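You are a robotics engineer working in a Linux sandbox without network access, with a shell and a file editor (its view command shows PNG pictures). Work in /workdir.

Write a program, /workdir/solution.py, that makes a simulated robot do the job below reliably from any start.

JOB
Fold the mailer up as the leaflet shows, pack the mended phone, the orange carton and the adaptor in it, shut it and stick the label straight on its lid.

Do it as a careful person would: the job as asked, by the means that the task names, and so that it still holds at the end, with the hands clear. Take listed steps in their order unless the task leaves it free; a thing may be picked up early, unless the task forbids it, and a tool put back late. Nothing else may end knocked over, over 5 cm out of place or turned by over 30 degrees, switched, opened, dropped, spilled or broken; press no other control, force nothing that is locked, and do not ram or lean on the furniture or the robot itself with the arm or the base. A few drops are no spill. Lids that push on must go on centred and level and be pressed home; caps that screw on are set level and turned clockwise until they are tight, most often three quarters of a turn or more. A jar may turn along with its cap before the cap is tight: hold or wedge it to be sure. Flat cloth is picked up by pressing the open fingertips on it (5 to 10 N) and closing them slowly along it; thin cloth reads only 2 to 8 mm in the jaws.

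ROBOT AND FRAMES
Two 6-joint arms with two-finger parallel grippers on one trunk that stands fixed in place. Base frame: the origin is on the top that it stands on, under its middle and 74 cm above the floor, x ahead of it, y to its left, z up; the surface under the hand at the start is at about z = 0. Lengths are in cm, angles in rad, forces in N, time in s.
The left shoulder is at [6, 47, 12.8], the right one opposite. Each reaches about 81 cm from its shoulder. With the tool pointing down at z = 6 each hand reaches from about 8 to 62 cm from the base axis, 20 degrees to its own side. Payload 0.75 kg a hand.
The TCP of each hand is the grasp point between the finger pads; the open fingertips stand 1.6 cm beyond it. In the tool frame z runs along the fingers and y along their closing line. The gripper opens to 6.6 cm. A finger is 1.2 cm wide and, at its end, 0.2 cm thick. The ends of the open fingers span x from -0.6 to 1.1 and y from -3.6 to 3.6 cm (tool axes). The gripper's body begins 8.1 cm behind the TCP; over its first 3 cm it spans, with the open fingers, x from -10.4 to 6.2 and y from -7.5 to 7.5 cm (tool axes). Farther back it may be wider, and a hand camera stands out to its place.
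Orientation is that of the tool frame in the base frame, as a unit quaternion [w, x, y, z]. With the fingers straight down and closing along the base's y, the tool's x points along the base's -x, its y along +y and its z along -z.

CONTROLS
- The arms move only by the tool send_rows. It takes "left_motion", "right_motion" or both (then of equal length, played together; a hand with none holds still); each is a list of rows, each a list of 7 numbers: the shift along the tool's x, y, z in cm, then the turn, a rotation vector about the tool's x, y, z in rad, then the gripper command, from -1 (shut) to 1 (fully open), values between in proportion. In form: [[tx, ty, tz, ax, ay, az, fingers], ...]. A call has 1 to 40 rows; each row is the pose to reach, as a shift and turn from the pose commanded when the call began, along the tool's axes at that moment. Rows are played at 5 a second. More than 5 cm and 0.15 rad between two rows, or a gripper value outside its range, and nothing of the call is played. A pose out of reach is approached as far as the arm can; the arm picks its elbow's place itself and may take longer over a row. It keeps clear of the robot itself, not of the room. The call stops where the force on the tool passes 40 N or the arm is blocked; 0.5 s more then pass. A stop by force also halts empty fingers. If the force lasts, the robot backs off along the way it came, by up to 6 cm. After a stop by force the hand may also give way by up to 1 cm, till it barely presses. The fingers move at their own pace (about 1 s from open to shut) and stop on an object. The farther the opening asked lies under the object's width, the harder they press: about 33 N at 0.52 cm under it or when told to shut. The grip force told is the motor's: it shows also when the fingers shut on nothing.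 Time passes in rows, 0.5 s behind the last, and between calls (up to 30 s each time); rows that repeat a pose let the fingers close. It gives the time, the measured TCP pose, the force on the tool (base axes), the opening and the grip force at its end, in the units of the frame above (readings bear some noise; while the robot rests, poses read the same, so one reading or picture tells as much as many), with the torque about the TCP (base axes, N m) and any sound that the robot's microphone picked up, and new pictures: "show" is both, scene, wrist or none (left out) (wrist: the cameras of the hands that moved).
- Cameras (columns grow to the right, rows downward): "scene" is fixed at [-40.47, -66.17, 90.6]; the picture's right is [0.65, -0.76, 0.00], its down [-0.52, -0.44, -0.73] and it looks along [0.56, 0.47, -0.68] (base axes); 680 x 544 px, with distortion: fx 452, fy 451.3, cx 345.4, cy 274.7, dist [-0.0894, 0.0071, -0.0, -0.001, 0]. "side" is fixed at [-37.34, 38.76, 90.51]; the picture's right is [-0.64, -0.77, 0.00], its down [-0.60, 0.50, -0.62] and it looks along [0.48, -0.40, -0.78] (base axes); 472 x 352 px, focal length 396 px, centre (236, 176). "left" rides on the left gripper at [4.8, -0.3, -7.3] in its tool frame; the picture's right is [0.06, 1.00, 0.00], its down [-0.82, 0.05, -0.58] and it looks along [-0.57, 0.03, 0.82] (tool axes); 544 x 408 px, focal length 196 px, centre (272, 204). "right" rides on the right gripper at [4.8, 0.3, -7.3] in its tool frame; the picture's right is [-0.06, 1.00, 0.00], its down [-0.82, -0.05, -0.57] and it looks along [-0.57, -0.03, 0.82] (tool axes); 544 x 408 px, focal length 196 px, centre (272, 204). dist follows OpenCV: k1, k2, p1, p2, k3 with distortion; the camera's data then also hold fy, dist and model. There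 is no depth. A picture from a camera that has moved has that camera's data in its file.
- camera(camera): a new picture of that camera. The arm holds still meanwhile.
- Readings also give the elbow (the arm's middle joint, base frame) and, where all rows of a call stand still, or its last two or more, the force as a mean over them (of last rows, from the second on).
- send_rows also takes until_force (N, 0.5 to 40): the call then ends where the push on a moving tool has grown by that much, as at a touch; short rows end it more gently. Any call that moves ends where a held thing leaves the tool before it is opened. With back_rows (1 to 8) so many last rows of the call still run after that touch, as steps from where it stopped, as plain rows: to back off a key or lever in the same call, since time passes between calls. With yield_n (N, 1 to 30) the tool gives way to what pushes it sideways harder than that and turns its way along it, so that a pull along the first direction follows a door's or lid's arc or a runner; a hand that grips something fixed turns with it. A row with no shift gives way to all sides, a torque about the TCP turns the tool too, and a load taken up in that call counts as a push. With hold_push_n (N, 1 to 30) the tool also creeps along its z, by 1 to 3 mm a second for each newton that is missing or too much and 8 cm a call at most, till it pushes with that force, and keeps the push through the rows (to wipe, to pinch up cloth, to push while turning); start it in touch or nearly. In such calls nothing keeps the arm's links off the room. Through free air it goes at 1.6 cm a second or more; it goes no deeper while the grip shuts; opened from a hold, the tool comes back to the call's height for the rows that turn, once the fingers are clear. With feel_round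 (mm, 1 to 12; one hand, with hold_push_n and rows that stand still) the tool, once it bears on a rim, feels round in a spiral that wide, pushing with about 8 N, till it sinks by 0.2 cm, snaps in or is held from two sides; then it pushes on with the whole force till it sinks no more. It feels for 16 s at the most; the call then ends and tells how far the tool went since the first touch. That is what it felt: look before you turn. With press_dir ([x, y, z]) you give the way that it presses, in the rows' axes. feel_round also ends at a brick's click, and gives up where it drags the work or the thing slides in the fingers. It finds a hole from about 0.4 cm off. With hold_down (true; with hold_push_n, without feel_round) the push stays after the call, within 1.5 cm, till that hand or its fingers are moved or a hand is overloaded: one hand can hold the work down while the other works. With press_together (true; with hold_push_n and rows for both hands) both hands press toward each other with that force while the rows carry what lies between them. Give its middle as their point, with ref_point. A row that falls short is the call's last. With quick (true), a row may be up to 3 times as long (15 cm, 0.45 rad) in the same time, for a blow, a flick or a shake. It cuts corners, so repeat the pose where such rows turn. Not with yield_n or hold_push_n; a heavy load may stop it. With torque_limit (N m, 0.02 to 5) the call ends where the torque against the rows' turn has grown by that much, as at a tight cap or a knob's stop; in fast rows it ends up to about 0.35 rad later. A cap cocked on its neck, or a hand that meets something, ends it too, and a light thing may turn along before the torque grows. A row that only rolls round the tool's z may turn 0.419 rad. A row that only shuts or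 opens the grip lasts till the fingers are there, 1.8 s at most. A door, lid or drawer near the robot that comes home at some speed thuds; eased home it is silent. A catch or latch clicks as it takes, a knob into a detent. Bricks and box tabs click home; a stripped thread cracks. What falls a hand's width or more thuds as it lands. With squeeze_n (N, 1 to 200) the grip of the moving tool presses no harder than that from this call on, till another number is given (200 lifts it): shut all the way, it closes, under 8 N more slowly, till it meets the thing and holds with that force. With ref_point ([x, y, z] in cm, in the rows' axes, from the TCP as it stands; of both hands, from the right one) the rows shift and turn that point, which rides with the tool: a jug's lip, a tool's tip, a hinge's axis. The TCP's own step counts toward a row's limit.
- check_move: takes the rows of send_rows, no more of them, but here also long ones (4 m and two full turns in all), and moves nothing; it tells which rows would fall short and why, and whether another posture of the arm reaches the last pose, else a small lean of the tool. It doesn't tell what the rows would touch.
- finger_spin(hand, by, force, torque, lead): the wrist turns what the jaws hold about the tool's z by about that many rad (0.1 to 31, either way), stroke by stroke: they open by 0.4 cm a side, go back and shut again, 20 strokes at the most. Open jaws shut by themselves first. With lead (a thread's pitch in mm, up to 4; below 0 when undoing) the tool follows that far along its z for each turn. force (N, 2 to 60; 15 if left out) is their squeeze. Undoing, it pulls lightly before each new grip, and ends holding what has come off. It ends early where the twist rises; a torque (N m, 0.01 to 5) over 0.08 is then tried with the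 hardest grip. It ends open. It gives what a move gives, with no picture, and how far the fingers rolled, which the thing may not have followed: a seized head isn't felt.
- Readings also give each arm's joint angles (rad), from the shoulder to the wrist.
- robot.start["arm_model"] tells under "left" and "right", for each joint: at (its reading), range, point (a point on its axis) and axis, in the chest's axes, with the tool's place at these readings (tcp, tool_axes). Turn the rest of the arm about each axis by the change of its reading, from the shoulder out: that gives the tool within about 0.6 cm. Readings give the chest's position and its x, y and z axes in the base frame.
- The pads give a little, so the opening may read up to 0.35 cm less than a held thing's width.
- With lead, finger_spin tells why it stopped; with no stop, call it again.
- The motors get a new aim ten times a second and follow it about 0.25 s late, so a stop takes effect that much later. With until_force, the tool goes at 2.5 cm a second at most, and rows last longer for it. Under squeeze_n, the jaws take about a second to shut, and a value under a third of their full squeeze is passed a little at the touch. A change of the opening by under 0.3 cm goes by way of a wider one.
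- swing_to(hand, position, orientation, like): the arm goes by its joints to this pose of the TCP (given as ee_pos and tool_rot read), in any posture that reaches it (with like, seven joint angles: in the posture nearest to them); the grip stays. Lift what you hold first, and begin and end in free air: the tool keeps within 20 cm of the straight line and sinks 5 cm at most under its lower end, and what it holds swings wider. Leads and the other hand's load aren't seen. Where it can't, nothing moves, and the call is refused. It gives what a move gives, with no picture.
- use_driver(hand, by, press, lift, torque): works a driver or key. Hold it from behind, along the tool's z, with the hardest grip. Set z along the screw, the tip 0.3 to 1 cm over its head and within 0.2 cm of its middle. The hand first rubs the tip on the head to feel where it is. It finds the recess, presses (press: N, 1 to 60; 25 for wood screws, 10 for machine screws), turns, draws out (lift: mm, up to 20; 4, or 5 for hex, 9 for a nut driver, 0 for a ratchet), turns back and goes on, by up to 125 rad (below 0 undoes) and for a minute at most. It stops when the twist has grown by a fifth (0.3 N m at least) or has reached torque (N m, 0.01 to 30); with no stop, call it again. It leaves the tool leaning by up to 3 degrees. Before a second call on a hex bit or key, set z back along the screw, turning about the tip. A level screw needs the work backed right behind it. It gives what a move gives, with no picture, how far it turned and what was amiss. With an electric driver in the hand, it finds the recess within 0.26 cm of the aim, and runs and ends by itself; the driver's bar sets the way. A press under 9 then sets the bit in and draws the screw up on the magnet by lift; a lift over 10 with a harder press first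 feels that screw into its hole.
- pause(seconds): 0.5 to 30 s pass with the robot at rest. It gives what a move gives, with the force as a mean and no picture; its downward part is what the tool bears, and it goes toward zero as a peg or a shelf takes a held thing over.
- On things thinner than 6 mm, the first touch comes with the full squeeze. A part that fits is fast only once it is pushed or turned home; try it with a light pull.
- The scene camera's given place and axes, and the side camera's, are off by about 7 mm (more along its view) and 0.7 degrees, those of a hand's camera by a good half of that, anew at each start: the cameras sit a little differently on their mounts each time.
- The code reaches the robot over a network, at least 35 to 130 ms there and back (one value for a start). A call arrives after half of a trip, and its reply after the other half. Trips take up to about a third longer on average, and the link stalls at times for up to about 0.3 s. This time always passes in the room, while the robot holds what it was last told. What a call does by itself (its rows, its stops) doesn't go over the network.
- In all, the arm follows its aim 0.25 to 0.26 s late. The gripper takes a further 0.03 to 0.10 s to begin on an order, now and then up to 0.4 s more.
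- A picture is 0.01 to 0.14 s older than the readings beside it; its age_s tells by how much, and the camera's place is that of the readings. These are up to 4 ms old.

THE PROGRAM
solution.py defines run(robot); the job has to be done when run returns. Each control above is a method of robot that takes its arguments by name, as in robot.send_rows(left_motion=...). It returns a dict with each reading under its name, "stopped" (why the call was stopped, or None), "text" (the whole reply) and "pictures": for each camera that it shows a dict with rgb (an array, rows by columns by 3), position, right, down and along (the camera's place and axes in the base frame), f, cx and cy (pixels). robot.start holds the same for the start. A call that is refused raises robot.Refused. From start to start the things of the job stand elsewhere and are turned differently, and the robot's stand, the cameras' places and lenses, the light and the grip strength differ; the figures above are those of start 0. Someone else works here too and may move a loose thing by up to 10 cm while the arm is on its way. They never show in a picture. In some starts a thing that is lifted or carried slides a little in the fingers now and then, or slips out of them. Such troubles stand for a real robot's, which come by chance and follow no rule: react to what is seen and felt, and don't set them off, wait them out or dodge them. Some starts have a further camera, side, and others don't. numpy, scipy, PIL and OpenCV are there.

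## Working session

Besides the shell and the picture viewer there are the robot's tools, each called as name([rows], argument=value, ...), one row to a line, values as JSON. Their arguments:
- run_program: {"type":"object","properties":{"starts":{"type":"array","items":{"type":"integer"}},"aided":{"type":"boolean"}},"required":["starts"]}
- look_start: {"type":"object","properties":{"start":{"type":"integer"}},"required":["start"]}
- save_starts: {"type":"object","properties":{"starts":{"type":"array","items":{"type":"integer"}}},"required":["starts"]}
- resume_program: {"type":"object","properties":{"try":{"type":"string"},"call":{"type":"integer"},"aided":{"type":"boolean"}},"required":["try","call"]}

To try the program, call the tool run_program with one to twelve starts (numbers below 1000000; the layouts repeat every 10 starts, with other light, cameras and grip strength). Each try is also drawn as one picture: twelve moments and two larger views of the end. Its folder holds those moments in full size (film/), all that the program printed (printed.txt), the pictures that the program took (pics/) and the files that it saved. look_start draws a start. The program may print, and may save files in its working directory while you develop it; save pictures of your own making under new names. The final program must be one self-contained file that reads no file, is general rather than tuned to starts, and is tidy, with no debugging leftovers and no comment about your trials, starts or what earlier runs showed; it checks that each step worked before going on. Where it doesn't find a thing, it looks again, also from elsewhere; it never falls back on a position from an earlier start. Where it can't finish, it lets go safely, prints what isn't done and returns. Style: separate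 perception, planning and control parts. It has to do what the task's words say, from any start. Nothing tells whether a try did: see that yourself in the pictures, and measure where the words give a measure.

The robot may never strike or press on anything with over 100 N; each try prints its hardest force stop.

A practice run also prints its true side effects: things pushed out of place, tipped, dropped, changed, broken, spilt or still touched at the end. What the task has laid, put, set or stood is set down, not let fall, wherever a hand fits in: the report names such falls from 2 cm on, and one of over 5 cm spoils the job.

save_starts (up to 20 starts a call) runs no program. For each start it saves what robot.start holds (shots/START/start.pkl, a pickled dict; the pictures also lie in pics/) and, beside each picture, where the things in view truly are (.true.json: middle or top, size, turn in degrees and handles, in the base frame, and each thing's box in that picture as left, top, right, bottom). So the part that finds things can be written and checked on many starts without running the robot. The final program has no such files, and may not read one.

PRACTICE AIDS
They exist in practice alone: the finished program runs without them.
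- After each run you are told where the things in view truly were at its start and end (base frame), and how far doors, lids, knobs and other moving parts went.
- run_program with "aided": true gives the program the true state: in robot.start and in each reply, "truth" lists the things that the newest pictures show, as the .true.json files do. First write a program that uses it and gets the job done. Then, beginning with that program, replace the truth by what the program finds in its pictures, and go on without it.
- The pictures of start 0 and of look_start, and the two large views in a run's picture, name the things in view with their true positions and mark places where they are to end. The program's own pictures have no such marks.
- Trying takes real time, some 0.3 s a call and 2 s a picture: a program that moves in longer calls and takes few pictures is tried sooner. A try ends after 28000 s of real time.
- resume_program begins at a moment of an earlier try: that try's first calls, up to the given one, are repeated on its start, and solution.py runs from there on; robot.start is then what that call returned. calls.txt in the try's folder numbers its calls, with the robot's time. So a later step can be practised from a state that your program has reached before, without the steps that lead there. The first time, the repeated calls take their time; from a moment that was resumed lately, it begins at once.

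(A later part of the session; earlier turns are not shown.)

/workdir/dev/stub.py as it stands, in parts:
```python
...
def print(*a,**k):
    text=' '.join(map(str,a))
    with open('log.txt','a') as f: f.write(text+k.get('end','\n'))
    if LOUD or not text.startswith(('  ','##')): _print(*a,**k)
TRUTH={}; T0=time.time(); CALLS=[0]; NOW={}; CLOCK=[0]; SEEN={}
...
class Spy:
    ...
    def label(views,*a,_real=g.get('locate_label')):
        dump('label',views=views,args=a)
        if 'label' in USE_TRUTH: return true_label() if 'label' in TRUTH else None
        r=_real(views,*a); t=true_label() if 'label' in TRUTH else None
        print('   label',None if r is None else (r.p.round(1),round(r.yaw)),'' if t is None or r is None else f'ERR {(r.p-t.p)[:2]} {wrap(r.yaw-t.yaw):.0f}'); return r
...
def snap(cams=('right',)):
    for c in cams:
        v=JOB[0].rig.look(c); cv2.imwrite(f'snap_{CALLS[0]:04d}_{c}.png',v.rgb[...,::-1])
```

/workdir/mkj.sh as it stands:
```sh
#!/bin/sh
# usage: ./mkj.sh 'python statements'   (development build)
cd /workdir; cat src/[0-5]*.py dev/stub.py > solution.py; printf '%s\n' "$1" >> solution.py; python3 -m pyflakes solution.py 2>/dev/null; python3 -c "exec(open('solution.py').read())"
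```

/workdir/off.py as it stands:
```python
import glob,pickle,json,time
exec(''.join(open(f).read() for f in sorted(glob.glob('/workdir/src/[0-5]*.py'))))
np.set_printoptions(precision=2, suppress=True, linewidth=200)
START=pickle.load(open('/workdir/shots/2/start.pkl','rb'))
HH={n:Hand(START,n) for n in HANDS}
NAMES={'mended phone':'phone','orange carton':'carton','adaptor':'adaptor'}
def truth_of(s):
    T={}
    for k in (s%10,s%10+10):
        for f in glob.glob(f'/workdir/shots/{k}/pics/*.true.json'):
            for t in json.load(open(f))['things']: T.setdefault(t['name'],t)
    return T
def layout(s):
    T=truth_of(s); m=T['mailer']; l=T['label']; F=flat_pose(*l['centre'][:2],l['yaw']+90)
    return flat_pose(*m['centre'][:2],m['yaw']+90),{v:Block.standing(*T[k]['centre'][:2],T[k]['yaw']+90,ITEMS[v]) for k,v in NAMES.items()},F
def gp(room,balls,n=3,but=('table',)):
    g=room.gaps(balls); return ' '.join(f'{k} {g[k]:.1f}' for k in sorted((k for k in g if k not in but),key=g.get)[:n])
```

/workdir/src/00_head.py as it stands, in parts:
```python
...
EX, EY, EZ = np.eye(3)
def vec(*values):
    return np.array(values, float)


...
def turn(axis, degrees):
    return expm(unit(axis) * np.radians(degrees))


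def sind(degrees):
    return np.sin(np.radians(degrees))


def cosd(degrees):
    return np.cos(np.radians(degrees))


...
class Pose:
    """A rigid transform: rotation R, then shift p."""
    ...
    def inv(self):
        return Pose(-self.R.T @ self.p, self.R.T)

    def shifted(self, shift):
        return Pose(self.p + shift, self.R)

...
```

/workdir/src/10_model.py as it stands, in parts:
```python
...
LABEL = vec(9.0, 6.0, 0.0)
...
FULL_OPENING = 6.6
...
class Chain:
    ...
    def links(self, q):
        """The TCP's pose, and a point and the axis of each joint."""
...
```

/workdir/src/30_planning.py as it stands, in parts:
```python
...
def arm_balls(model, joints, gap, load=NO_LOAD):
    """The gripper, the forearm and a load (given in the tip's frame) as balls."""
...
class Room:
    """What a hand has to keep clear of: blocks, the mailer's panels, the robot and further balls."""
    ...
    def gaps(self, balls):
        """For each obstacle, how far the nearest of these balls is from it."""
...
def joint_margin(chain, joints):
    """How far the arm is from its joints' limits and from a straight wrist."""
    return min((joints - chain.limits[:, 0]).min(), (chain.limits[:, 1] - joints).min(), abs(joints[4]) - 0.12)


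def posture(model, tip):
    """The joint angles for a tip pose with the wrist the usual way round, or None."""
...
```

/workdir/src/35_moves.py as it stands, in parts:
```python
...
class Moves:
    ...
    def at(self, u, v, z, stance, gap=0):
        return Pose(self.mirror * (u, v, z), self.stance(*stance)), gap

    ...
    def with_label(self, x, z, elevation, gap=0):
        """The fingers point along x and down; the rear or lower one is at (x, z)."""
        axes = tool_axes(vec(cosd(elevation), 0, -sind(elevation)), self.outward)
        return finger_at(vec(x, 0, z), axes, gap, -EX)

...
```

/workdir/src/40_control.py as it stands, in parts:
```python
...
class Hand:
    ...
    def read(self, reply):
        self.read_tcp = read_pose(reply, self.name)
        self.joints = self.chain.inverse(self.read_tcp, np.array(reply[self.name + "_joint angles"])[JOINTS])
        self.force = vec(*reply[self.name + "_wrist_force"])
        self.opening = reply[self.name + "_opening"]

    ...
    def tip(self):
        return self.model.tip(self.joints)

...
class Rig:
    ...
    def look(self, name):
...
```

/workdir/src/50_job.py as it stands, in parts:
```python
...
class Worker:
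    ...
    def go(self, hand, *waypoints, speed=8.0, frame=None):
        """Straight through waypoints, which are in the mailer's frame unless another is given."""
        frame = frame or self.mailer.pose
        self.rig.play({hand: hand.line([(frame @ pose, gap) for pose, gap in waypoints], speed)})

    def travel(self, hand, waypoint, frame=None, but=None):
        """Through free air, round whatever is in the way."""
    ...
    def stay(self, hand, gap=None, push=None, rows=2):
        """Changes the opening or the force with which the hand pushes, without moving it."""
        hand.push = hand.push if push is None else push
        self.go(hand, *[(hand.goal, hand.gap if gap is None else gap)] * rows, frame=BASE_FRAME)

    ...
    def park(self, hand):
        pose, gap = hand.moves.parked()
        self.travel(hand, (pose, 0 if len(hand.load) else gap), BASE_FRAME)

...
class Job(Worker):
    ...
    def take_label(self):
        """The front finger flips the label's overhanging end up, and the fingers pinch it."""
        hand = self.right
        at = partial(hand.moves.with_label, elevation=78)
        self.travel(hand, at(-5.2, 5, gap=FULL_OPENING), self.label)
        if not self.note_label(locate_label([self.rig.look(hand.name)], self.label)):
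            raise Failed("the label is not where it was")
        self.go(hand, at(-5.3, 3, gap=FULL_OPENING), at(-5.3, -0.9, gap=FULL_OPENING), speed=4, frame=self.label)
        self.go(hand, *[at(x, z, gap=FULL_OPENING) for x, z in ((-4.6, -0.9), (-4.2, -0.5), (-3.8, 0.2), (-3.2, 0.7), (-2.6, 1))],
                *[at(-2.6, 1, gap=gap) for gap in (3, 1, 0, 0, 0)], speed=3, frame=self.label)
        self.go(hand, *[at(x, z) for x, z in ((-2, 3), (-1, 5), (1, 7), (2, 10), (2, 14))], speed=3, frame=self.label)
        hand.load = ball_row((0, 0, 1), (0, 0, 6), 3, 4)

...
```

View /workdir/pics/a.png

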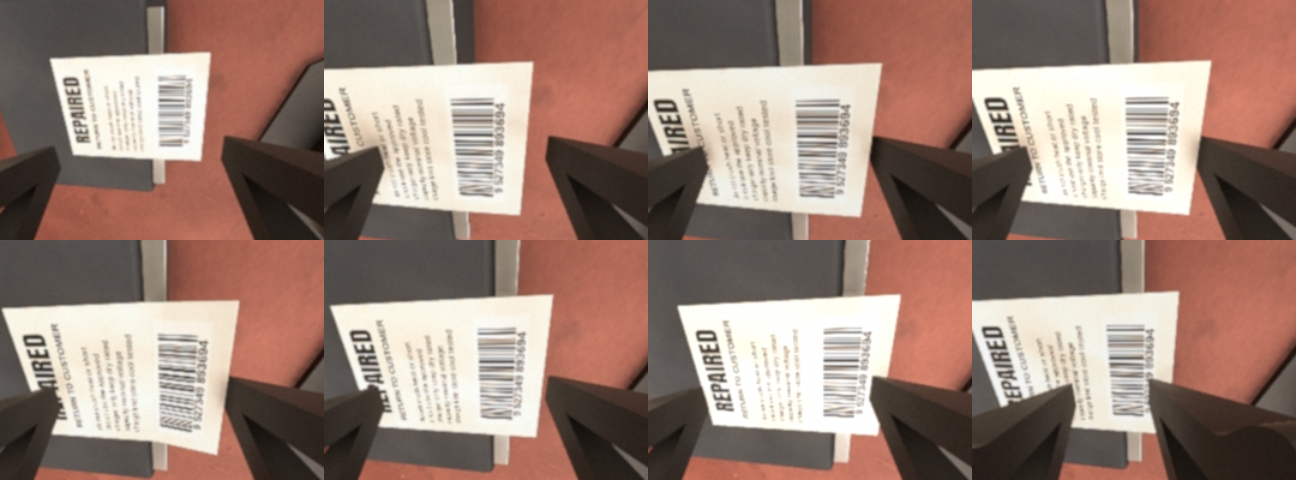

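```bash
cd /workdir; cat > /tmp/t2.py <<'E'
exec(open('/workdir/off.py').read())
R=HH['right']
for s in range(10):
    F=layout(s)[2].shifted(7.5*EZ); out=[]
    for e in (60,66,70,74,78):
        q=posture(R.model,F@R.moves.with_label(-5.3,-1.5,e,6.6)[0])
        if q is None: out.append('none'); continue
        b=arm_balls(R.model,q,6.6); _,pts,_=R.chain.links(q)
        out.append(f"{joint_margin(R.chain,q):.2f}/{Room({}).gaps(b)['robot']:.1f}/r{np.linalg.norm((pts[4]-pts[0])[:2]):.0f}")
    print(s,F.p[:2],round(F.yaw),out)
E
python3 /tmp/t2.py
cat > dev/x4.py <<'E'
def EXP(job):
    E=74; D=1.4; hand=job.right; at=partial(hand.moves.with_label,elevation=E); job.park(job.left)
    def show(t):
        snap(); l=TRUTH['label']; F=job.label.inv(); print('L',t,(F@hand.tip).p-3.3*vec(sind(E),0,cosd(E))*hand.opening/6.6,hand.opening,F@vec(*l['centre']),l['size'][1],l['tilt'],l['foot_top_z'])
    job.travel(hand,at(-5.2,5,gap=6.6),job.label)
    job.go(hand,at(-5.3,3,gap=6.6),at(-5,-D,gap=6.6),speed=4,frame=job.label); show('down')
    for a in (0,15,30,45,60,75):
        x,z=-2-2.4*cosd(a)+D*cosd(E)+.15,2.4*sind(a)-D
        job.go(hand,at(x,z,gap=6.6),speed=3,frame=job.label); show(a)
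    job.go(hand,*[at(x,z,gap=g) for g in (3,1,0,0,0)],speed=3,frame=job.label); show('shut')
    job.go(hand,*[at(x, z) for x, z in ((-1.6, 3), (-1, 5), (1, 7), (2, 10), (2, 14))],speed=3,frame=job.label); show('up'); print(hand.tip.inv()@vec(*TRUTH['label']['centre']))
E
./mkj.sh "RESUME='098_start103/state_22.pkl'
$(cat dev/x4.py)"
```

```text
0 [ 29.2 -42.6] -37 ['0.53/5.3/r18', '0.56/6.0/r18', '0.58/6.3/r19', '0.60/6.5/r19', '0.62/6.8/r20']
1 [ 26.1 -48.7] -8 ['0.28/-3.5/r7', '0.34/-2.4/r9', '0.38/-1.6/r11', '0.41/-0.8/r12', '0.45/0.0/r14']
2 [ 24.  -46.6] 12 ['0.26/-5.2/r5', '0.31/-4.1/r7', '0.34/-3.4/r9', '0.37/-2.6/r10', '0.41/-1.8/r12']
3 [ 26.4 -45.7] 21 ['0.31/-2.3/r9', '0.36/-1.4/r10', '0.39/-0.7/r12', '0.43/-0.0/r13', '0.47/0.7/r14']
4 [ 29.4 -33.5] 0 ['0.51/5.2/r17', '0.56/5.9/r18', '0.60/6.5/r19', '0.63/7.0/r21', '0.67/7.6/r22']
5 [ 26.9 -36.3] -9 ['0.46/3.2/r15', '0.50/3.7/r16', '0.53/4.1/r17', '0.56/4.6/r18', '0.59/5.0/r19']
6 [ 27.7 -48.2] -34 ['0.39/0.6/r13', '0.43/1.3/r14', '0.46/1.8/r15', '0.50/2.3/r16', '0.53/2.8/r17']
7 [ 24.1 -40.2] 8 ['0.28/-4.1/r7', '0.33/-3.0/r9', '0.37/-2.3/r10', '0.40/-1.5/r12', '0.44/-0.7/r13']
8 [ 23.8 -50.4] 13 ['0.15/-3.1/r8', '0.33/-2.4/r9', '0.36/-1.9/r10', '0.39/-1.4/r11', '0.42/-0.8/r12']
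9 [ 26.3 -40.2] 27 ['0.30/-2.2/r8', '0.36/-1.1/r11', '0.40/-0.4/r12', '0.44/0.4/r13', '0.48/1.2/r15']
```

resume_program(try="098_start103", call=467, aided=true)

```text
start 103: the program ran to its end; ended at 678 s after 20 calls; force stops 0; side effects: send label is still touched; picture: runs/100_start103/film.png
truly, at the start (base frame, cm): mailer middle [16.6, -5.7, 0.2], turned -101.0 degrees; mended phone middle [4.4, 19.4, 0.8], turned -62.0 degrees; mailer inside top [17.0, -5.8, 0.3], turned -101.0 degrees; orange carton middle [26.3, 31.7, 0.8], turned -95.0 degrees; adaptor middle [20.0, 24.0, 1.1], turned -110.0 degrees; label middle [26.4, -45.7, 7.5], turned -69.0 degrees; mailer lid middle [35.5, -9.5, 0.2], turned to -0.0 degrees (shut 90.0, open 0.0); mailer back wall middle [26.2, -7.6, 0.2], turned to -0.0 degrees (shut 90.0, open 0.0); mailer tuck flap middle [44.5, -11.3, 0.2], turned to -0.0 degrees (shut 90.0, open 0.0); mailer right lid wing middle [33.2, -21.1, 0.2], turned to 0.0 degrees (shut 90.0, open 0.0); mailer left lid wing middle [37.9, 2.1, 0.2], turned to 0.0 degrees (shut 90.0, open 0.0); mailer right back ear middle [23.5, -20.1, 0.2], turned to 0.0 degrees (shut 90.0, open 0.0); mailer left back ear middle [28.5, 4.9, 0.2], turned to 0.0 degrees (shut 90.0, open 0.0); mailer left inner wall middle [20.9, 15.5, 0.2], turned to 0.0 degrees (shut 90.0, open 0.0); mailer left wall top middle [20.2, 11.7, 0.2], turned to 0.0 degrees (shut 90.0, open 0.0); mailer left outer wall middle [19.4, 7.9, 0.2], turned to 0.0 degrees (shut 90.0, open 0.0)
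truly, at the end (base frame, cm): mailer middle [27.6, 2.5, 0.2], turned -88.0 degrees; label middle [28.9, -44.8, 19.1], turned -69.0 degrees; label feeder middle [30.0, -44.4, 3.8], turned -69.0 degrees; mailer left wall top middle [27.3, 12.5, 7.3], turned to 83.1 degrees (shut 90.0, open 0.0); leaflet middle [51.8, -48.1, 13.3], turned -92.0 degrees; mailer left outer wall middle [27.3, 12.8, 3.7], turned to 89.7 degrees (shut 90.0, open 0.0); mailer left front ear middle [23.6, 12.4, 3.8], turned to 89.5 degrees (shut 90.0, open 0.0); mailer left lid wing middle [27.5, 11.5, 4.4], turned to 94.4 degrees (shut 90.0, open 0.0); mailer left inner wall middle [27.4, 12.1, 3.8], turned to 96.3 degrees (shut 90.0, open 0.0); mailer lid middle [27.6, 2.5, 7.0], turned to 91.1 degrees (shut 90.0, open 0.0); mailer tuck flap middle [21.7, 2.3, 3.6], turned to 88.4 degrees (shut 90.0, open 0.0); mailer front wall middle [21.1, 2.3, 3.7], turned to 84.3 degrees (shut 90.0, open 0.0); mailer back wall middle [33.7, 2.6, 3.7], turned to 91.1 degrees (shut 90.0, open 0.0); brown tape roll middle [54.5, 40.0, 2.4], turned -90.0 degrees; mailer right wall top middle [27.9, -7.5, 7.3], turned to 83.6 degrees (shut 90.0, open 0.0); mailer right outer wall middle [27.9, -7.9, 3.7], turned to 89.6 degrees (shut 90.0, open 0.0)
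truly, parts that move: mailer lid turns from 90 (shut) to 0 (open) degrees: -0 at the start, -0 to 91.1 on the way, 91.1 at the end; mailer back wall turns from 90 (shut) to 0 (open) degrees: -0 at the start, -0 to 91.1 on the way, 91.1 at the end; mailer tuck flap turns from 90 (shut) to 0 (open) degrees: -0 at the start, -0 to 88.4 on the way, 88.4 at the end; mailer right lid wing turns from 90 (shut) to 0 (open) degrees: 0 at the start, 0 to 0 on the way, 0 at the end; mailer left lid wing turns from 90 (shut) to 0 (open) degrees: 0 at the start, 0 to 94.4 on the way, 94.4 at the end; mailer right back ear turns from 90 (shut) to 0 (open) degrees: 0 at the start, 0 to 0 on the way, 0 at the end; mailer left back ear turns from 90 (shut) to 0 (open) degrees: 0 at the start, 0 to 0 on the way, 0 at the end; mailer left inner wall turns from 90 (shut) to 0 (open) degrees: 0 at the start, 0 to 96.3 on the way, 96.3 at the end
L down [-4.88  0.06 -1.31] 6.6 [0. 0. 0.] 9.0 0 [7.4, 7.6]
L 0 [-4.    0.02 -1.37] 6.6 [0. 0. 0.] 9.0 0 [7.4, 7.6]
L 15 [-3.84 -0.02 -0.63] 6.6 [ 0.09 -0.04  0.5 ] 9.0 0 [7.5, 8.4]
L 30 [-3.59  0.02 -0.  ] 6.6 [ 0.19 -0.07  0.8 ] 9.0 0 [7.5, 9.0]
L 45 [-3.41 -0.01  0.2 ] 6.6 [ 0.32 -0.01  0.9 ] 9.0 0 [7.5, 9.3]
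L 60 [-2.75 -0.03  0.8 ] 6.6 [ 0.63 -0.03  1.2 ] 9.0 0 [7.5, 10.0]
L 75 [-1.99  0.02  1.04] 6.6 [ 0.95 -0.04  1.5 ] 9.0 0 [7.5, 10.4]
L shut [-2.04  0.12  1.08] 0.0 [ 0.82 -0.1   1.5 ] 9.0 0 [7.5, 10.4]
L up [ 1.99  0.13 14.12] 0.0 [ 2.66 -0.06 11.6 ] 9.0 76 [14.8, 23.5]
[0.18 0.06 2.61]
```

```bash
cd /workdir; python3 - <<'E'
p='src/50_job.py'; s=open(p).read()
old=s[s.index("        self.go(hand, at(-5.3, 3, gap=FULL_OPENING)"):s.index("        hand.load = ball_row")]
s=s.replace(old,'''        self.go(hand, at(-5.3, 3, gap=FULL_OPENING), at(-5.1, -1.1, gap=FULL_OPENING), speed=4, frame=self.label)
        arc = [(-1.62 - 2.4 * cosd(angle), 2.4 * sind(angle) - 1.1) for angle in range(0, 76, 15)]
        self.go(hand, *[at(*point, gap=FULL_OPENING) for point in arc], *[at(*arc[-1], gap=gap) for gap in (3, 1, 0, 0, 0)],
                speed=2, frame=self.label)
        self.go(hand, *[at(x, z) for x, z in ((-1.6, 3), (-1, 5), (1, 7), (2, 10), (2, 14))], speed=3, frame=self.label)
''')
open(p,'w').write(s)
E
./mkj.sh "RESUME='098_start103/state_22.pkl'; LOUD=True"
```

```text
(no output)
```

resume_program(try="098_start103", call=467, aided=true)

```text
start 103: the program ran to its end; ended at 732 s after 46 calls; force stops 0; side effects: none; picture: runs/101_start103/film.png
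truly, at the start (base frame, cm): mailer middle [16.6, -5.7, 0.2], turned -101.0 degrees; mended phone middle [4.4, 19.4, 0.8], turned -62.0 degrees; mailer inside top [17.0, -5.8, 0.3], turned -101.0 degrees; orange carton middle [26.3, 31.7, 0.8], turned -95.0 degrees; adaptor middle [20.0, 24.0, 1.1], turned -110.0 degrees; label middle [26.4, -45.7, 7.5], turned -69.0 degrees; mailer lid middle [35.5, -9.5, 0.2], turned to -0.0 degrees (shut 90.0, open 0.0); mailer back wall middle [26.2, -7.6, 0.2], turned to -0.0 degrees (shut 90.0, open 0.0); mailer tuck flap middle [44.5, -11.3, 0.2], turned to -0.0 degrees (shut 90.0, open 0.0); mailer right lid wing middle [33.2, -21.1, 0.2], turned to 0.0 degrees (shut 90.0, open 0.0); mailer left lid wing middle [37.9, 2.1, 0.2], turned to 0.0 degrees (shut 90.0, open 0.0); mailer right back ear middle [23.5, -20.1, 0.2], turned to 0.0 degrees (shut 90.0, open 0.0); mailer left back ear middle [28.5, 4.9, 0.2], turned to 0.0 degrees (shut 90.0, open 0.0); mailer left inner wall middle [20.9, 15.5, 0.2], turned to 0.0 degrees (shut 90.0, open 0.0); mailer left wall top middle [20.2, 11.7, 0.2], turned to 0.0 degrees (shut 90.0, open 0.0); mailer left outer wall middle [19.4, 7.9, 0.2], turned to 0.0 degrees (shut 90.0, open 0.0)
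truly, at the end (base frame, cm): label middle [28.7, -44.7, 7.5], turned -69.0 degrees; mailer left wall top middle [27.3, 12.5, 7.3], turned to 83.1 degrees (shut 90.0, open 0.0); label feeder middle [30.0, -44.4, 3.8], turned -69.0 degrees; mailer left outer wall middle [27.3, 12.8, 3.7], turned to 89.7 degrees (shut 90.0, open 0.0); mailer left front ear middle [23.6, 12.4, 3.8], turned to 89.5 degrees (shut 90.0, open 0.0); mailer left lid wing middle [27.5, 11.5, 4.4], turned to 94.4 degrees (shut 90.0, open 0.0); mailer left inner wall middle [27.4, 12.1, 3.8], turned to 96.3 degrees (shut 90.0, open 0.0); mailer right wall top middle [27.9, -7.5, 7.3], turned to 83.6 degrees (shut 90.0, open 0.0); mailer right outer wall middle [27.9, -7.9, 3.7], turned to 89.6 degrees (shut 90.0, open 0.0); mailer right front ear middle [24.2, -7.6, 3.8], turned to 89.5 degrees (shut 90.0, open 0.0); mailer right inner wall middle [27.9, -7.2, 3.8], turned to 95.7 degrees (shut 90.0, open 0.0); mailer lid middle [27.6, 2.5, 7.0], turned to 91.1 degrees (shut 90.0, open 0.0); leaflet middle [51.8, -48.1, 13.3], turned -92.0 degrees; mailer tuck flap middle [21.7, 2.3, 3.6], turned to 88.4 degrees (shut 90.0, open 0.0); mailer front wall middle [21.1, 2.3, 3.7], turned to 84.3 degrees (shut 90.0, open 0.0); mailer back wall middle [33.7, 2.6, 3.7], turned to 91.1 degrees (shut 90.0, open 0.0)
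truly, parts that move: mailer lid turns from 90 (shut) to 0 (open) degrees: -0 at the start, -0 to 91.1 on the way, 91.1 at the end; mailer back wall turns from 90 (shut) to 0 (open) degrees: -0 at the start, -0 to 91.1 on the way, 91.1 at the end; mailer tuck flap turns from 90 (shut) to 0 (open) degrees: -0 at the start, -0 to 88.4 on the way, 88.4 at the end; mailer right lid wing turns from 90 (shut) to 0 (open) degrees: 0 at the start, 0 to 0 on the way, 0 at the end; mailer left lid wing turns from 90 (shut) to 0 (open) degrees: 0 at the start, 0 to 94.4 on the way, 94.4 at the end; mailer right back ear turns from 90 (shut) to 0 (open) degrees: 0 at the start, 0 to 0 on the way, 0 at the end; mailer left back ear turns from 90 (shut) to 0 (open) degrees: 0 at the start, 0 to 0 on the way, 0 at the end; mailer left inner wall turns from 90 (shut) to 0 (open) degrees: 0 at the start, 0 to 96.3 on the way, 96.3 at the end
## 22 stick the label on c467 0s
  c479 [27.6  2.5] 2 t0 lid=91 back=91 tuck=88 wingR=92 wingL=94 backearR=90 backearL=90 innerL=96 topL=83 outerL=90 outerR=90 innerR=96 topR=84 front=84 frontearL=90 frontearR=90 
   held 10.424607095279539 [47.28  0.    0.  ]
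stick the label on: the label is not in the fingers.
  c490 [27.6  2.5] 2 t0  
  c502 [27.6  2.5] 2 t0  
   held 10.03453153733747 [47.59  0.    0.  ]
stick the label on: the label is not in the fingers.
  c513 [27.6  2.5] 2 t0  
GIVEN UP 2 tries did not do it
mended phone [3.6 1.8 1.1] 0 0 [0.3, 1.9]; orange carton [-2.2  3.6  1.1] -1 0 [0.3, 1.9]; adaptor [-1.7 -3.7  1.4] 1 0 [0.3, 2.4]; label [ -0.5 -47.2   7.5] -71 0 [7.5, 7.6];
```

```bash
cd /workdir; cat > dev/x4.py <<'E'
def EXP(job):
    hand=job.right; job.park(job.left); F0=job.label
    def state():
        job.rig.look('right'); l=TRUTH['label']; return f"({(F0.inv()@vec(*l['centre']))[0]:.2f},{l['foot_top_z'][1]-7.55:.1f})"
    job.travel(hand,hand.moves.with_label(-5.2,5,78,6.6),job.label)
    for E,D,pre,side in ((78,1.15,0.0,0),(70,1.7,0.0,0),(62,1.9,0.0,30),(78,1.15,.35,0),(70,1.7,-.3,0)):
        s=(F0.inv()@vec(*TRUTH['label']['centre']))[0]; R=2.4-s; out=[]
        def at(x,z):
            p,g=hand.moves.with_label(x,z,E,6.6); return p@Pose(R=turn(EY,side)),g
        try:
            job.go(hand,at(-5.3+s,3),at(-5.1+s,-D),speed=4,frame=F0)
            for a in (0,15,30,45):
                job.go(hand,at(-2.1-R*cosd(a)+D*cosd(E)/sind(E)+pre,R*sind(a)-D),speed=3,frame=F0); out.append(state())
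            job.go(hand,at(-5.3+s,-D+.7),at(-5.5+s,3),speed=4,frame=F0)
        except Failed as e: out.append(str(e))
        print('T',E,D,pre,side,*out,state())
E
./mkj.sh "RESUME='098_start103/state_22.pkl'
$(cat dev/x4.py)"
```

```text
(no output)
```

resume_program(try="098_start103", call=467, aided=true)

```text
start 103: the program ran to its end; ended at 703 s after 48 calls; force stops 0; side effects: none; picture: runs/102_start103/film.png
truly, at the start (base frame, cm): mailer middle [16.6, -5.7, 0.2], turned -101.0 degrees; mended phone middle [4.4, 19.4, 0.8], turned -62.0 degrees; mailer inside top [17.0, -5.8, 0.3], turned -101.0 degrees; orange carton middle [26.3, 31.7, 0.8], turned -95.0 degrees; adaptor middle [20.0, 24.0, 1.1], turned -110.0 degrees; label middle [26.4, -45.7, 7.5], turned -69.0 degrees; mailer lid middle [35.5, -9.5, 0.2], turned to -0.0 degrees (shut 90.0, open 0.0); mailer back wall middle [26.2, -7.6, 0.2], turned to -0.0 degrees (shut 90.0, open 0.0); mailer tuck flap middle [44.5, -11.3, 0.2], turned to -0.0 degrees (shut 90.0, open 0.0); mailer right lid wing middle [33.2, -21.1, 0.2], turned to 0.0 degrees (shut 90.0, open 0.0); mailer left lid wing middle [37.9, 2.1, 0.2], turned to 0.0 degrees (shut 90.0, open 0.0); mailer right back ear middle [23.5, -20.1, 0.2], turned to 0.0 degrees (shut 90.0, open 0.0); mailer left back ear middle [28.5, 4.9, 0.2], turned to 0.0 degrees (shut 90.0, open 0.0); mailer left inner wall middle [20.9, 15.5, 0.2], turned to 0.0 degrees (shut 90.0, open 0.0); mailer left wall top middle [20.2, 11.7, 0.2], turned to 0.0 degrees (shut 90.0, open 0.0); mailer left outer wall middle [19.4, 7.9, 0.2], turned to 0.0 degrees (shut 90.0, open 0.0)
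truly, at the end (base frame, cm): mailer middle [27.6, 2.5, 0.2], turned -88.0 degrees; label middle [26.4, -45.7, 7.5], turned -69.0 degrees; label feeder middle [30.0, -44.4, 3.8], turned -69.0 degrees; leaflet middle [51.8, -48.1, 13.3], turned -92.0 degrees; mailer left wall top middle [27.3, 12.5, 7.3], turned to 83.1 degrees (shut 90.0, open 0.0); mailer left outer wall middle [27.3, 12.8, 3.7], turned to 89.7 degrees (shut 90.0, open 0.0); mailer left front ear middle [23.6, 12.4, 3.8], turned to 89.5 degrees (shut 90.0, open 0.0); mailer left lid wing middle [27.5, 11.5, 4.4], turned to 94.4 degrees (shut 90.0, open 0.0); mailer left inner wall middle [27.4, 12.1, 3.8], turned to 96.3 degrees (shut 90.0, open 0.0); mailer lid middle [27.6, 2.5, 7.0], turned to 91.1 degrees (shut 90.0, open 0.0); mailer tuck flap middle [21.7, 2.3, 3.6], turned to 88.4 degrees (shut 90.0, open 0.0); mailer front wall middle [21.1, 2.3, 3.7], turned to 84.3 degrees (shut 90.0, open 0.0); mailer back wall middle [33.7, 2.6, 3.7], turned to 91.1 degrees (shut 90.0, open 0.0); mailer right wall top middle [27.9, -7.5, 7.3], turned to 83.6 degrees (shut 90.0, open 0.0); mailer right front ear middle [24.2, -7.6, 3.8], turned to 89.5 degrees (shut 90.0, open 0.0); mailer right outer wall middle [27.9, -7.9, 3.7], turned to 89.6 degrees (shut 90.0, open 0.0)
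truly, parts that move: mailer lid turns from 90 (shut) to 0 (open) degrees: -0 at the start, -0 to 91.1 on the way, 91.1 at the end; mailer back wall turns from 90 (shut) to 0 (open) degrees: -0 at the start, -0 to 91.1 on the way, 91.1 at the end; mailer tuck flap turns from 90 (shut) to 0 (open) degrees: -0 at the start, -0 to 88.4 on the way, 88.4 at the end; mailer right lid wing turns from 90 (shut) to 0 (open) degrees: 0 at the start, 0 to 0 on the way, 0 at the end; mailer left lid wing turns from 90 (shut) to 0 (open) degrees: 0 at the start, 0 to 94.4 on the way, 94.4 at the end; mailer right back ear turns from 90 (shut) to 0 (open) degrees: 0 at the start, 0 to 0 on the way, 0 at the end; mailer left back ear turns from 90 (shut) to 0 (open) degrees: 0 at the start, 0 to 0 on the way, 0 at the end; mailer left inner wall turns from 90 (shut) to 0 (open) degrees: 0 at the start, 0 to 96.3 on the way, 96.3 at the end
T 78 1.15 0.0 0 (0.00,0.0) (0.00,0.5) (0.19,1.4) (0.32,1.8) (0.00,0.0)
T 70 1.7 0.0 0 (0.00,0.2) (0.00,0.5) (0.09,1.4) (0.19,1.9) (0.00,0.0)
T 62 1.9 0.0 30 a move ended early: out of reach (0.00,0.0)
T 78 1.15 0.35 0 (0.19,1.1) (0.19,1.4) (0.19,2.3) (0.41,2.5) (0.00,0.0)
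T 70 1.7 -0.3 0 (0.00,0.0) (0.00,0.2) (0.09,1.0) (0.09,1.3) (0.00,0.0)
```

```bash
cd /workdir; cat > dev/x4.py <<'E'
def EXP(job):
    hand=job.right; job.park(job.left); F0=job.label
    def state():
        snap(); l=TRUTH['label']; return f"({(F0.inv()@vec(*l['centre']))[0]:.2f},{l['foot_top_z'][1]-7.55:.1f})"
    job.travel(hand,hand.moves.with_label(-5.2,5,78,6.6),job.label)
    for E,D,pre,cont in ((78,1.15,0.15,0),(74,1.4,0.15,1),(74,1.4,-0.2,0),(74,1.4,0.5,0),(78,1.15,.15,1)):
        R=2.4; out=[]
        def at(x,z): return hand.moves.with_label(x,z,E,6.6)
        def pt(a): return at(-2.1-R*cosd(a)+D*cosd(E)/sind(E)+pre,R*sind(a)-D)
        try:
            job.go(hand,at(-5.3,3),at(-5.1,-D),speed=4,frame=F0)
            if cont: job.go(hand,*map(pt,range(0,76,15)),speed=2,frame=F0); out.append(state())
            else:
              for a in range(0,76,15): job.go(hand,pt(a),speed=3,frame=F0); out.append(state())
            job.go(hand,pt(45),pt(15),at(-5.3,-D+.7),at(-5.5,3),speed=4,frame=F0)
        except Failed as e: out.append(str(e))
        print('T',E,D,pre,cont,*out,state())
E
./mkj.sh "RESUME='098_start103/state_22.pkl'
$(cat dev/x4.py)"
```

```text
(no output)
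```

resume_program(try="098_start103", call=467, aided=true)

```text
start 103: the program ran to its end; ended at 714 s after 57 calls; force stops 0; side effects: none; picture: runs/103_start103/film.png
truly, at the start (base frame, cm): mailer middle [16.6, -5.7, 0.2], turned -101.0 degrees; mended phone middle [4.4, 19.4, 0.8], turned -62.0 degrees; mailer inside top [17.0, -5.8, 0.3], turned -101.0 degrees; orange carton middle [26.3, 31.7, 0.8], turned -95.0 degrees; adaptor middle [20.0, 24.0, 1.1], turned -110.0 degrees; label middle [26.4, -45.7, 7.5], turned -69.0 degrees; mailer lid middle [35.5, -9.5, 0.2], turned to -0.0 degrees (shut 90.0, open 0.0); mailer back wall middle [26.2, -7.6, 0.2], turned to -0.0 degrees (shut 90.0, open 0.0); mailer tuck flap middle [44.5, -11.3, 0.2], turned to -0.0 degrees (shut 90.0, open 0.0); mailer right lid wing middle [33.2, -21.1, 0.2], turned to 0.0 degrees (shut 90.0, open 0.0); mailer left lid wing middle [37.9, 2.1, 0.2], turned to 0.0 degrees (shut 90.0, open 0.0); mailer right back ear middle [23.5, -20.1, 0.2], turned to 0.0 degrees (shut 90.0, open 0.0); mailer left back ear middle [28.5, 4.9, 0.2], turned to 0.0 degrees (shut 90.0, open 0.0); mailer left inner wall middle [20.9, 15.5, 0.2], turned to 0.0 degrees (shut 90.0, open 0.0); mailer left wall top middle [20.2, 11.7, 0.2], turned to 0.0 degrees (shut 90.0, open 0.0); mailer left outer wall middle [19.4, 7.9, 0.2], turned to 0.0 degrees (shut 90.0, open 0.0)
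truly, at the end (base frame, cm): mailer middle [27.6, 2.5, 0.2], turned -88.0 degrees; label middle [27.5, -45.3, 7.6], turned -70.0 degrees; label feeder middle [30.0, -44.4, 3.8], turned -69.0 degrees; leaflet middle [51.8, -48.1, 13.3], turned -92.0 degrees; mailer left wall top middle [27.3, 12.5, 7.3], turned to 83.1 degrees (shut 90.0, open 0.0); mailer left outer wall middle [27.3, 12.8, 3.7], turned to 89.7 degrees (shut 90.0, open 0.0); mailer left front ear middle [23.6, 12.4, 3.8], turned to 89.5 degrees (shut 90.0, open 0.0); mailer left lid wing middle [27.5, 11.5, 4.4], turned to 94.4 degrees (shut 90.0, open 0.0); mailer left inner wall middle [27.4, 12.1, 3.8], turned to 96.3 degrees (shut 90.0, open 0.0); mailer lid middle [27.6, 2.5, 7.0], turned to 91.1 degrees (shut 90.0, open 0.0); mailer tuck flap middle [21.7, 2.3, 3.6], turned to 88.4 degrees (shut 90.0, open 0.0); mailer front wall middle [21.1, 2.3, 3.7], turned to 84.3 degrees (shut 90.0, open 0.0); mailer back wall middle [33.7, 2.6, 3.7], turned to 91.1 degrees (shut 90.0, open 0.0); mailer right wall top middle [27.9, -7.5, 7.3], turned to 83.6 degrees (shut 90.0, open 0.0); mailer right front ear middle [24.2, -7.6, 3.8], turned to 89.5 degrees (shut 90.0, open 0.0); mailer right outer wall middle [27.9, -7.9, 3.7], turned to 89.6 degrees (shut 90.0, open 0.0)
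truly, parts that move: mailer lid turns from 90 (shut) to 0 (open) degrees: -0 at the start, -0 to 91.1 on the way, 91.1 at the end; mailer back wall turns from 90 (shut) to 0 (open) degrees: -0 at the start, -0 to 91.1 on the way, 91.1 at the end; mailer tuck flap turns from 90 (shut) to 0 (open) degrees: -0 at the start, -0 to 88.4 on the way, 88.4 at the end; mailer right lid wing turns from 90 (shut) to 0 (open) degrees: 0 at the start, 0 to 0 on the way, 0 at the end; mailer left lid wing turns from 90 (shut) to 0 (open) degrees: 0 at the start, 0 to 94.4 on the way, 94.4 at the end; mailer right back ear turns from 90 (shut) to 0 (open) degrees: 0 at the start, 0 to 0 on the way, 0 at the end; mailer left back ear turns from 90 (shut) to 0 (open) degrees: 0 at the start, 0 to 0 on the way, 0 at the end; mailer left inner wall turns from 90 (shut) to 0 (open) degrees: 0 at the start, 0 to 96.3 on the way, 96.3 at the end
T 78 1.15 0.15 0 (0.09,0.6) (0.09,0.9) (0.09,1.5) (0.32,2.3) (0.50,3.0) (0.73,3.8) (0.00,0.0)
T 74 1.4 0.15 1 (1.49,2.6) (1.17,0.2)
T 74 1.4 -0.2 0 (1.17,0.2) (1.17,0.2) (1.17,0.2) (1.17,0.2) (1.17,0.2) (1.17,0.2) (1.17,0.2)
T 74 1.4 0.5 0 (1.17,0.2) (1.17,0.2) (1.17,0.2) (1.17,0.2) (1.17,0.2) (1.17,0.2) (1.17,0.2)
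T 78 1.15 0.15 1 (1.17,0.2) (1.17,0.2)
```

```bash
cd /workdir; cat > dev/x4.py <<'E'
def EXP(job):
    hand=job.right; job.park(job.left); F0=job.label
    def state():
        snap(); l=TRUTH['label']; return f"({(F0.inv()@vec(*l['centre']))[0]:.2f},{l['foot_top_z'][1]-7.55:.1f},{l['yaw']})"
    job.travel(hand,hand.moves.with_label(-5.2,5,78,6.6),job.label)
    for E,D,pre,cont in ((78,1.15,-0.15,0),(78,1.15,0.45,0),(78,.9,0.15,0),(78,1.15,.15,1),(0,0,0,0),(78,1.15,0.15,0)):
        s=(F0.inv()@vec(*TRUTH['label']['centre']))[0]; R=2.4-s; out=[]
        def at(x,z): return hand.moves.with_label(x,z,E,6.6)
        def pt(a): return at(-2.1-R*cosd(a)+D*cosd(E)/sind(E)+pre,R*sind(a)-D)
        try:
          if E==0:
            w=lambda x,z: hand.moves.with_label(x,z,85,0)
            job.go(hand,w(1.5,3),w(1.5,.6),frame=F0); job.go(hand,w(1.5,-.1),speed=2,frame=F0); job.stay(hand,push=-3*EZ); out.append(state())
            job.go(hand,w(1.5-s,-.1),speed=2,frame=F0); out.append(state()); hand.push=np.zeros(3); job.go(hand,w(1.5-s,3),frame=F0)
          else:
            job.go(hand,at(-5.3+s,3),at(-5.1+s,-D),speed=4,frame=F0)
            if cont: job.go(hand,*map(pt,range(0,76,15)),speed=2,frame=F0); out.append(state())
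            else:
              for a in range(0,76,15): job.go(hand,pt(a),pt(a),pt(a),speed=2,frame=F0); out.append(state())
            job.go(hand,pt(45),pt(15),at(-5.3,-D+.7),at(-5.5,3),speed=4,frame=F0)
        except Failed as e: out.append(str(e))
        print('T',E,D,pre,cont,*out,state())
E
./mkj.sh "RESUME='098_start103/state_22.pkl'
$(cat dev/x4.py)"
```

```text
(no output)
```

resume_program(try="098_start103", call=467, aided=true)

```text
start 103: the program ran to its end; ended at 736 s after 75 calls; force stops 0; side effects: none; picture: runs/104_start103/film.png
truly, at the start (base frame, cm): mailer middle [16.6, -5.7, 0.2], turned -101.0 degrees; mended phone middle [4.4, 19.4, 0.8], turned -62.0 degrees; mailer inside top [17.0, -5.8, 0.3], turned -101.0 degrees; orange carton middle [26.3, 31.7, 0.8], turned -95.0 degrees; adaptor middle [20.0, 24.0, 1.1], turned -110.0 degrees; label middle [26.4, -45.7, 7.5], turned -69.0 degrees; mailer lid middle [35.5, -9.5, 0.2], turned to -0.0 degrees (shut 90.0, open 0.0); mailer back wall middle [26.2, -7.6, 0.2], turned to -0.0 degrees (shut 90.0, open 0.0); mailer tuck flap middle [44.5, -11.3, 0.2], turned to -0.0 degrees (shut 90.0, open 0.0); mailer right lid wing middle [33.2, -21.1, 0.2], turned to 0.0 degrees (shut 90.0, open 0.0); mailer left lid wing middle [37.9, 2.1, 0.2], turned to 0.0 degrees (shut 90.0, open 0.0); mailer right back ear middle [23.5, -20.1, 0.2], turned to 0.0 degrees (shut 90.0, open 0.0); mailer left back ear middle [28.5, 4.9, 0.2], turned to 0.0 degrees (shut 90.0, open 0.0); mailer left inner wall middle [20.9, 15.5, 0.2], turned to 0.0 degrees (shut 90.0, open 0.0); mailer left wall top middle [20.2, 11.7, 0.2], turned to 0.0 degrees (shut 90.0, open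 0.0); mailer left outer wall middle [19.4, 7.9, 0.2], turned to 0.0 degrees (shut 90.0, open 0.0)
truly, at the end (base frame, cm): mailer middle [27.6, 2.5, 0.2], turned -88.0 degrees; label middle [27.2, -45.4, 7.5], turned -69.0 degrees; label feeder middle [30.0, -44.4, 3.8], turned -69.0 degrees; leaflet middle [51.8, -48.1, 13.3], turned -92.0 degrees; mailer left wall top middle [27.3, 12.5, 7.3], turned to 83.1 degrees (shut 90.0, open 0.0); mailer left outer wall middle [27.3, 12.8, 3.7], turned to 89.7 degrees (shut 90.0, open 0.0); mailer left front ear middle [23.6, 12.4, 3.8], turned to 89.5 degrees (shut 90.0, open 0.0); mailer left lid wing middle [27.5, 11.5, 4.4], turned to 94.4 degrees (shut 90.0, open 0.0); mailer left inner wall middle [27.4, 12.1, 3.8], turned to 96.3 degrees (shut 90.0, open 0.0); mailer lid middle [27.6, 2.5, 7.0], turned to 91.1 degrees (shut 90.0, open 0.0); mailer tuck flap middle [21.7, 2.3, 3.6], turned to 88.4 degrees (shut 90.0, open 0.0); mailer front wall middle [21.1, 2.3, 3.7], turned to 84.3 degrees (shut 90.0, open 0.0); mailer back wall middle [33.7, 2.6, 3.7], turned to 91.1 degrees (shut 90.0, open 0.0); mailer right wall top middle [27.9, -7.5, 7.3], turned to 83.6 degrees (shut 90.0, open 0.0); mailer right front ear middle [24.2, -7.6, 3.8], turned to 89.5 degrees (shut 90.0, open 0.0); mailer right outer wall middle [27.9, -7.9, 3.7], turned to 89.6 degrees (shut 90.0, open 0.0)
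truly, parts that move: mailer lid turns from 90 (shut) to 0 (open) degrees: -0 at the start, -0 to 91.1 on the way, 91.1 at the end; mailer back wall turns from 90 (shut) to 0 (open) degrees: -0 at the start, -0 to 91.1 on the way, 91.1 at the end; mailer tuck flap turns from 90 (shut) to 0 (open) degrees: -0 at the start, -0 to 88.4 on the way, 88.4 at the end; mailer right lid wing turns from 90 (shut) to 0 (open) degrees: 0 at the start, 0 to 0 on the way, 0 at the end; mailer left lid wing turns from 90 (shut) to 0 (open) degrees: 0 at the start, 0 to 94.4 on the way, 94.4 at the end; mailer right back ear turns from 90 (shut) to 0 (open) degrees: 0 at the start, 0 to 0 on the way, 0 at the end; mailer left back ear turns from 90 (shut) to 0 (open) degrees: 0 at the start, 0 to 0 on the way, 0 at the end; mailer left inner wall turns from 90 (shut) to 0 (open) degrees: 0 at the start, 0 to 96.3 on the way, 96.3 at the end
T 78 1.15 -0.15 0 (0.00,0.0,-69.0) (0.00,0.2,-69.0) (0.09,0.9,-69.0) (0.19,1.6,-69.0) (0.50,2.3,-69.0) (0.73,2.6,-69.0) (0.00,0.0,-69.0)
T 78 1.15 0.45 0 (0.19,1.0,-69.0) (0.19,1.3,-69.0) (0.19,2.0,-69.0) (0.41,2.5,-69.0) (0.63,3.0,-69.0) (0.95,3.3,-69.0) (0.00,0.0,-69.0)
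T 78 0.9 0.15 0 (0.09,0.5,-69.0) (0.09,1.0,-69.0) (0.19,1.4,-69.0) (0.32,2.4,-69.0) (0.50,3.1,-69.0) (0.73,3.8,-69.0) (0.00,0.0,-69.0)
T 78 1.15 0.15 1 (1.30,3.3,-69.0) (0.85,0.2,-69.0)
T 0 0 0 0 (0.85,0.0,-69.0) (0.85,0.0,-69.0) (0.85,0.0,-69.0)
T 78 1.15 0.15 0 (0.85,0.0,-69.0) (0.95,0.5,-69.0) (0.98,1.0,-69.0) (1.08,1.5,-69.0) (1.17,1.9,-69.0) (1.39,2.1,-69.0) (0.85,0.0,-69.0)
```

```bash
cd /workdir; python3 - <<'E'
p='src/50_job.py'; s=open(p).read()
old=s[s.index("        self.go(hand, at(-5.3, 3, gap=FULL_OPENING)"):s.index("        hand.load = ball_row")]
s=s.replace(old,'''        overhang = (self.label.inv() @ self.feeder_edge)[0] + LABEL[0] / 2
        self.go(hand, at(-5.3, 3, gap=FULL_OPENING), at(-5.1, -1.15, gap=FULL_OPENING), speed=4, frame=self.label)
        for angle in range(0, 76, 15):
            x, z = -4.1 + overhang * (1 - cosd(angle)), overhang * sind(angle) - 1.15
            self.go(hand, *[at(x, z, gap=FULL_OPENING)] * 3, speed=2, frame=self.label)
        self.go(hand, *[at(x, z, gap=gap) for gap in (3, 1, 0, 0, 0)], speed=2, frame=self.label)
        self.go(hand, *[at(x, z) for x, z in ((-1.6, 3), (-1, 5), (1, 7), (2, 10), (2, 14))], speed=3, frame=self.label)
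''')
open(p,'w').write(s)
import glob,pickle,cv2,numpy as np
ims=[]
for r in ('101','103','106','107','108'):
    fs=sorted(glob.glob(f'runs/098_start{r}/obs_*_item*.pkl')); row=[]
    for f in (fs[0],fs[3],fs[-1]):
        d=pickle.load(open(f,'rb')); v=d['views'][-1][1]; row.append(cv2.resize(cv2.imdecode(v['png'],1)[:300,:,::-1],None,fx=.75,fy=.75,interpolation=cv2.INTER_AREA))
    ims.append(np.hstack(row))
cv2.imwrite('pics/a.png',np.vstack(ims))
E
```

```text
(no output)
```

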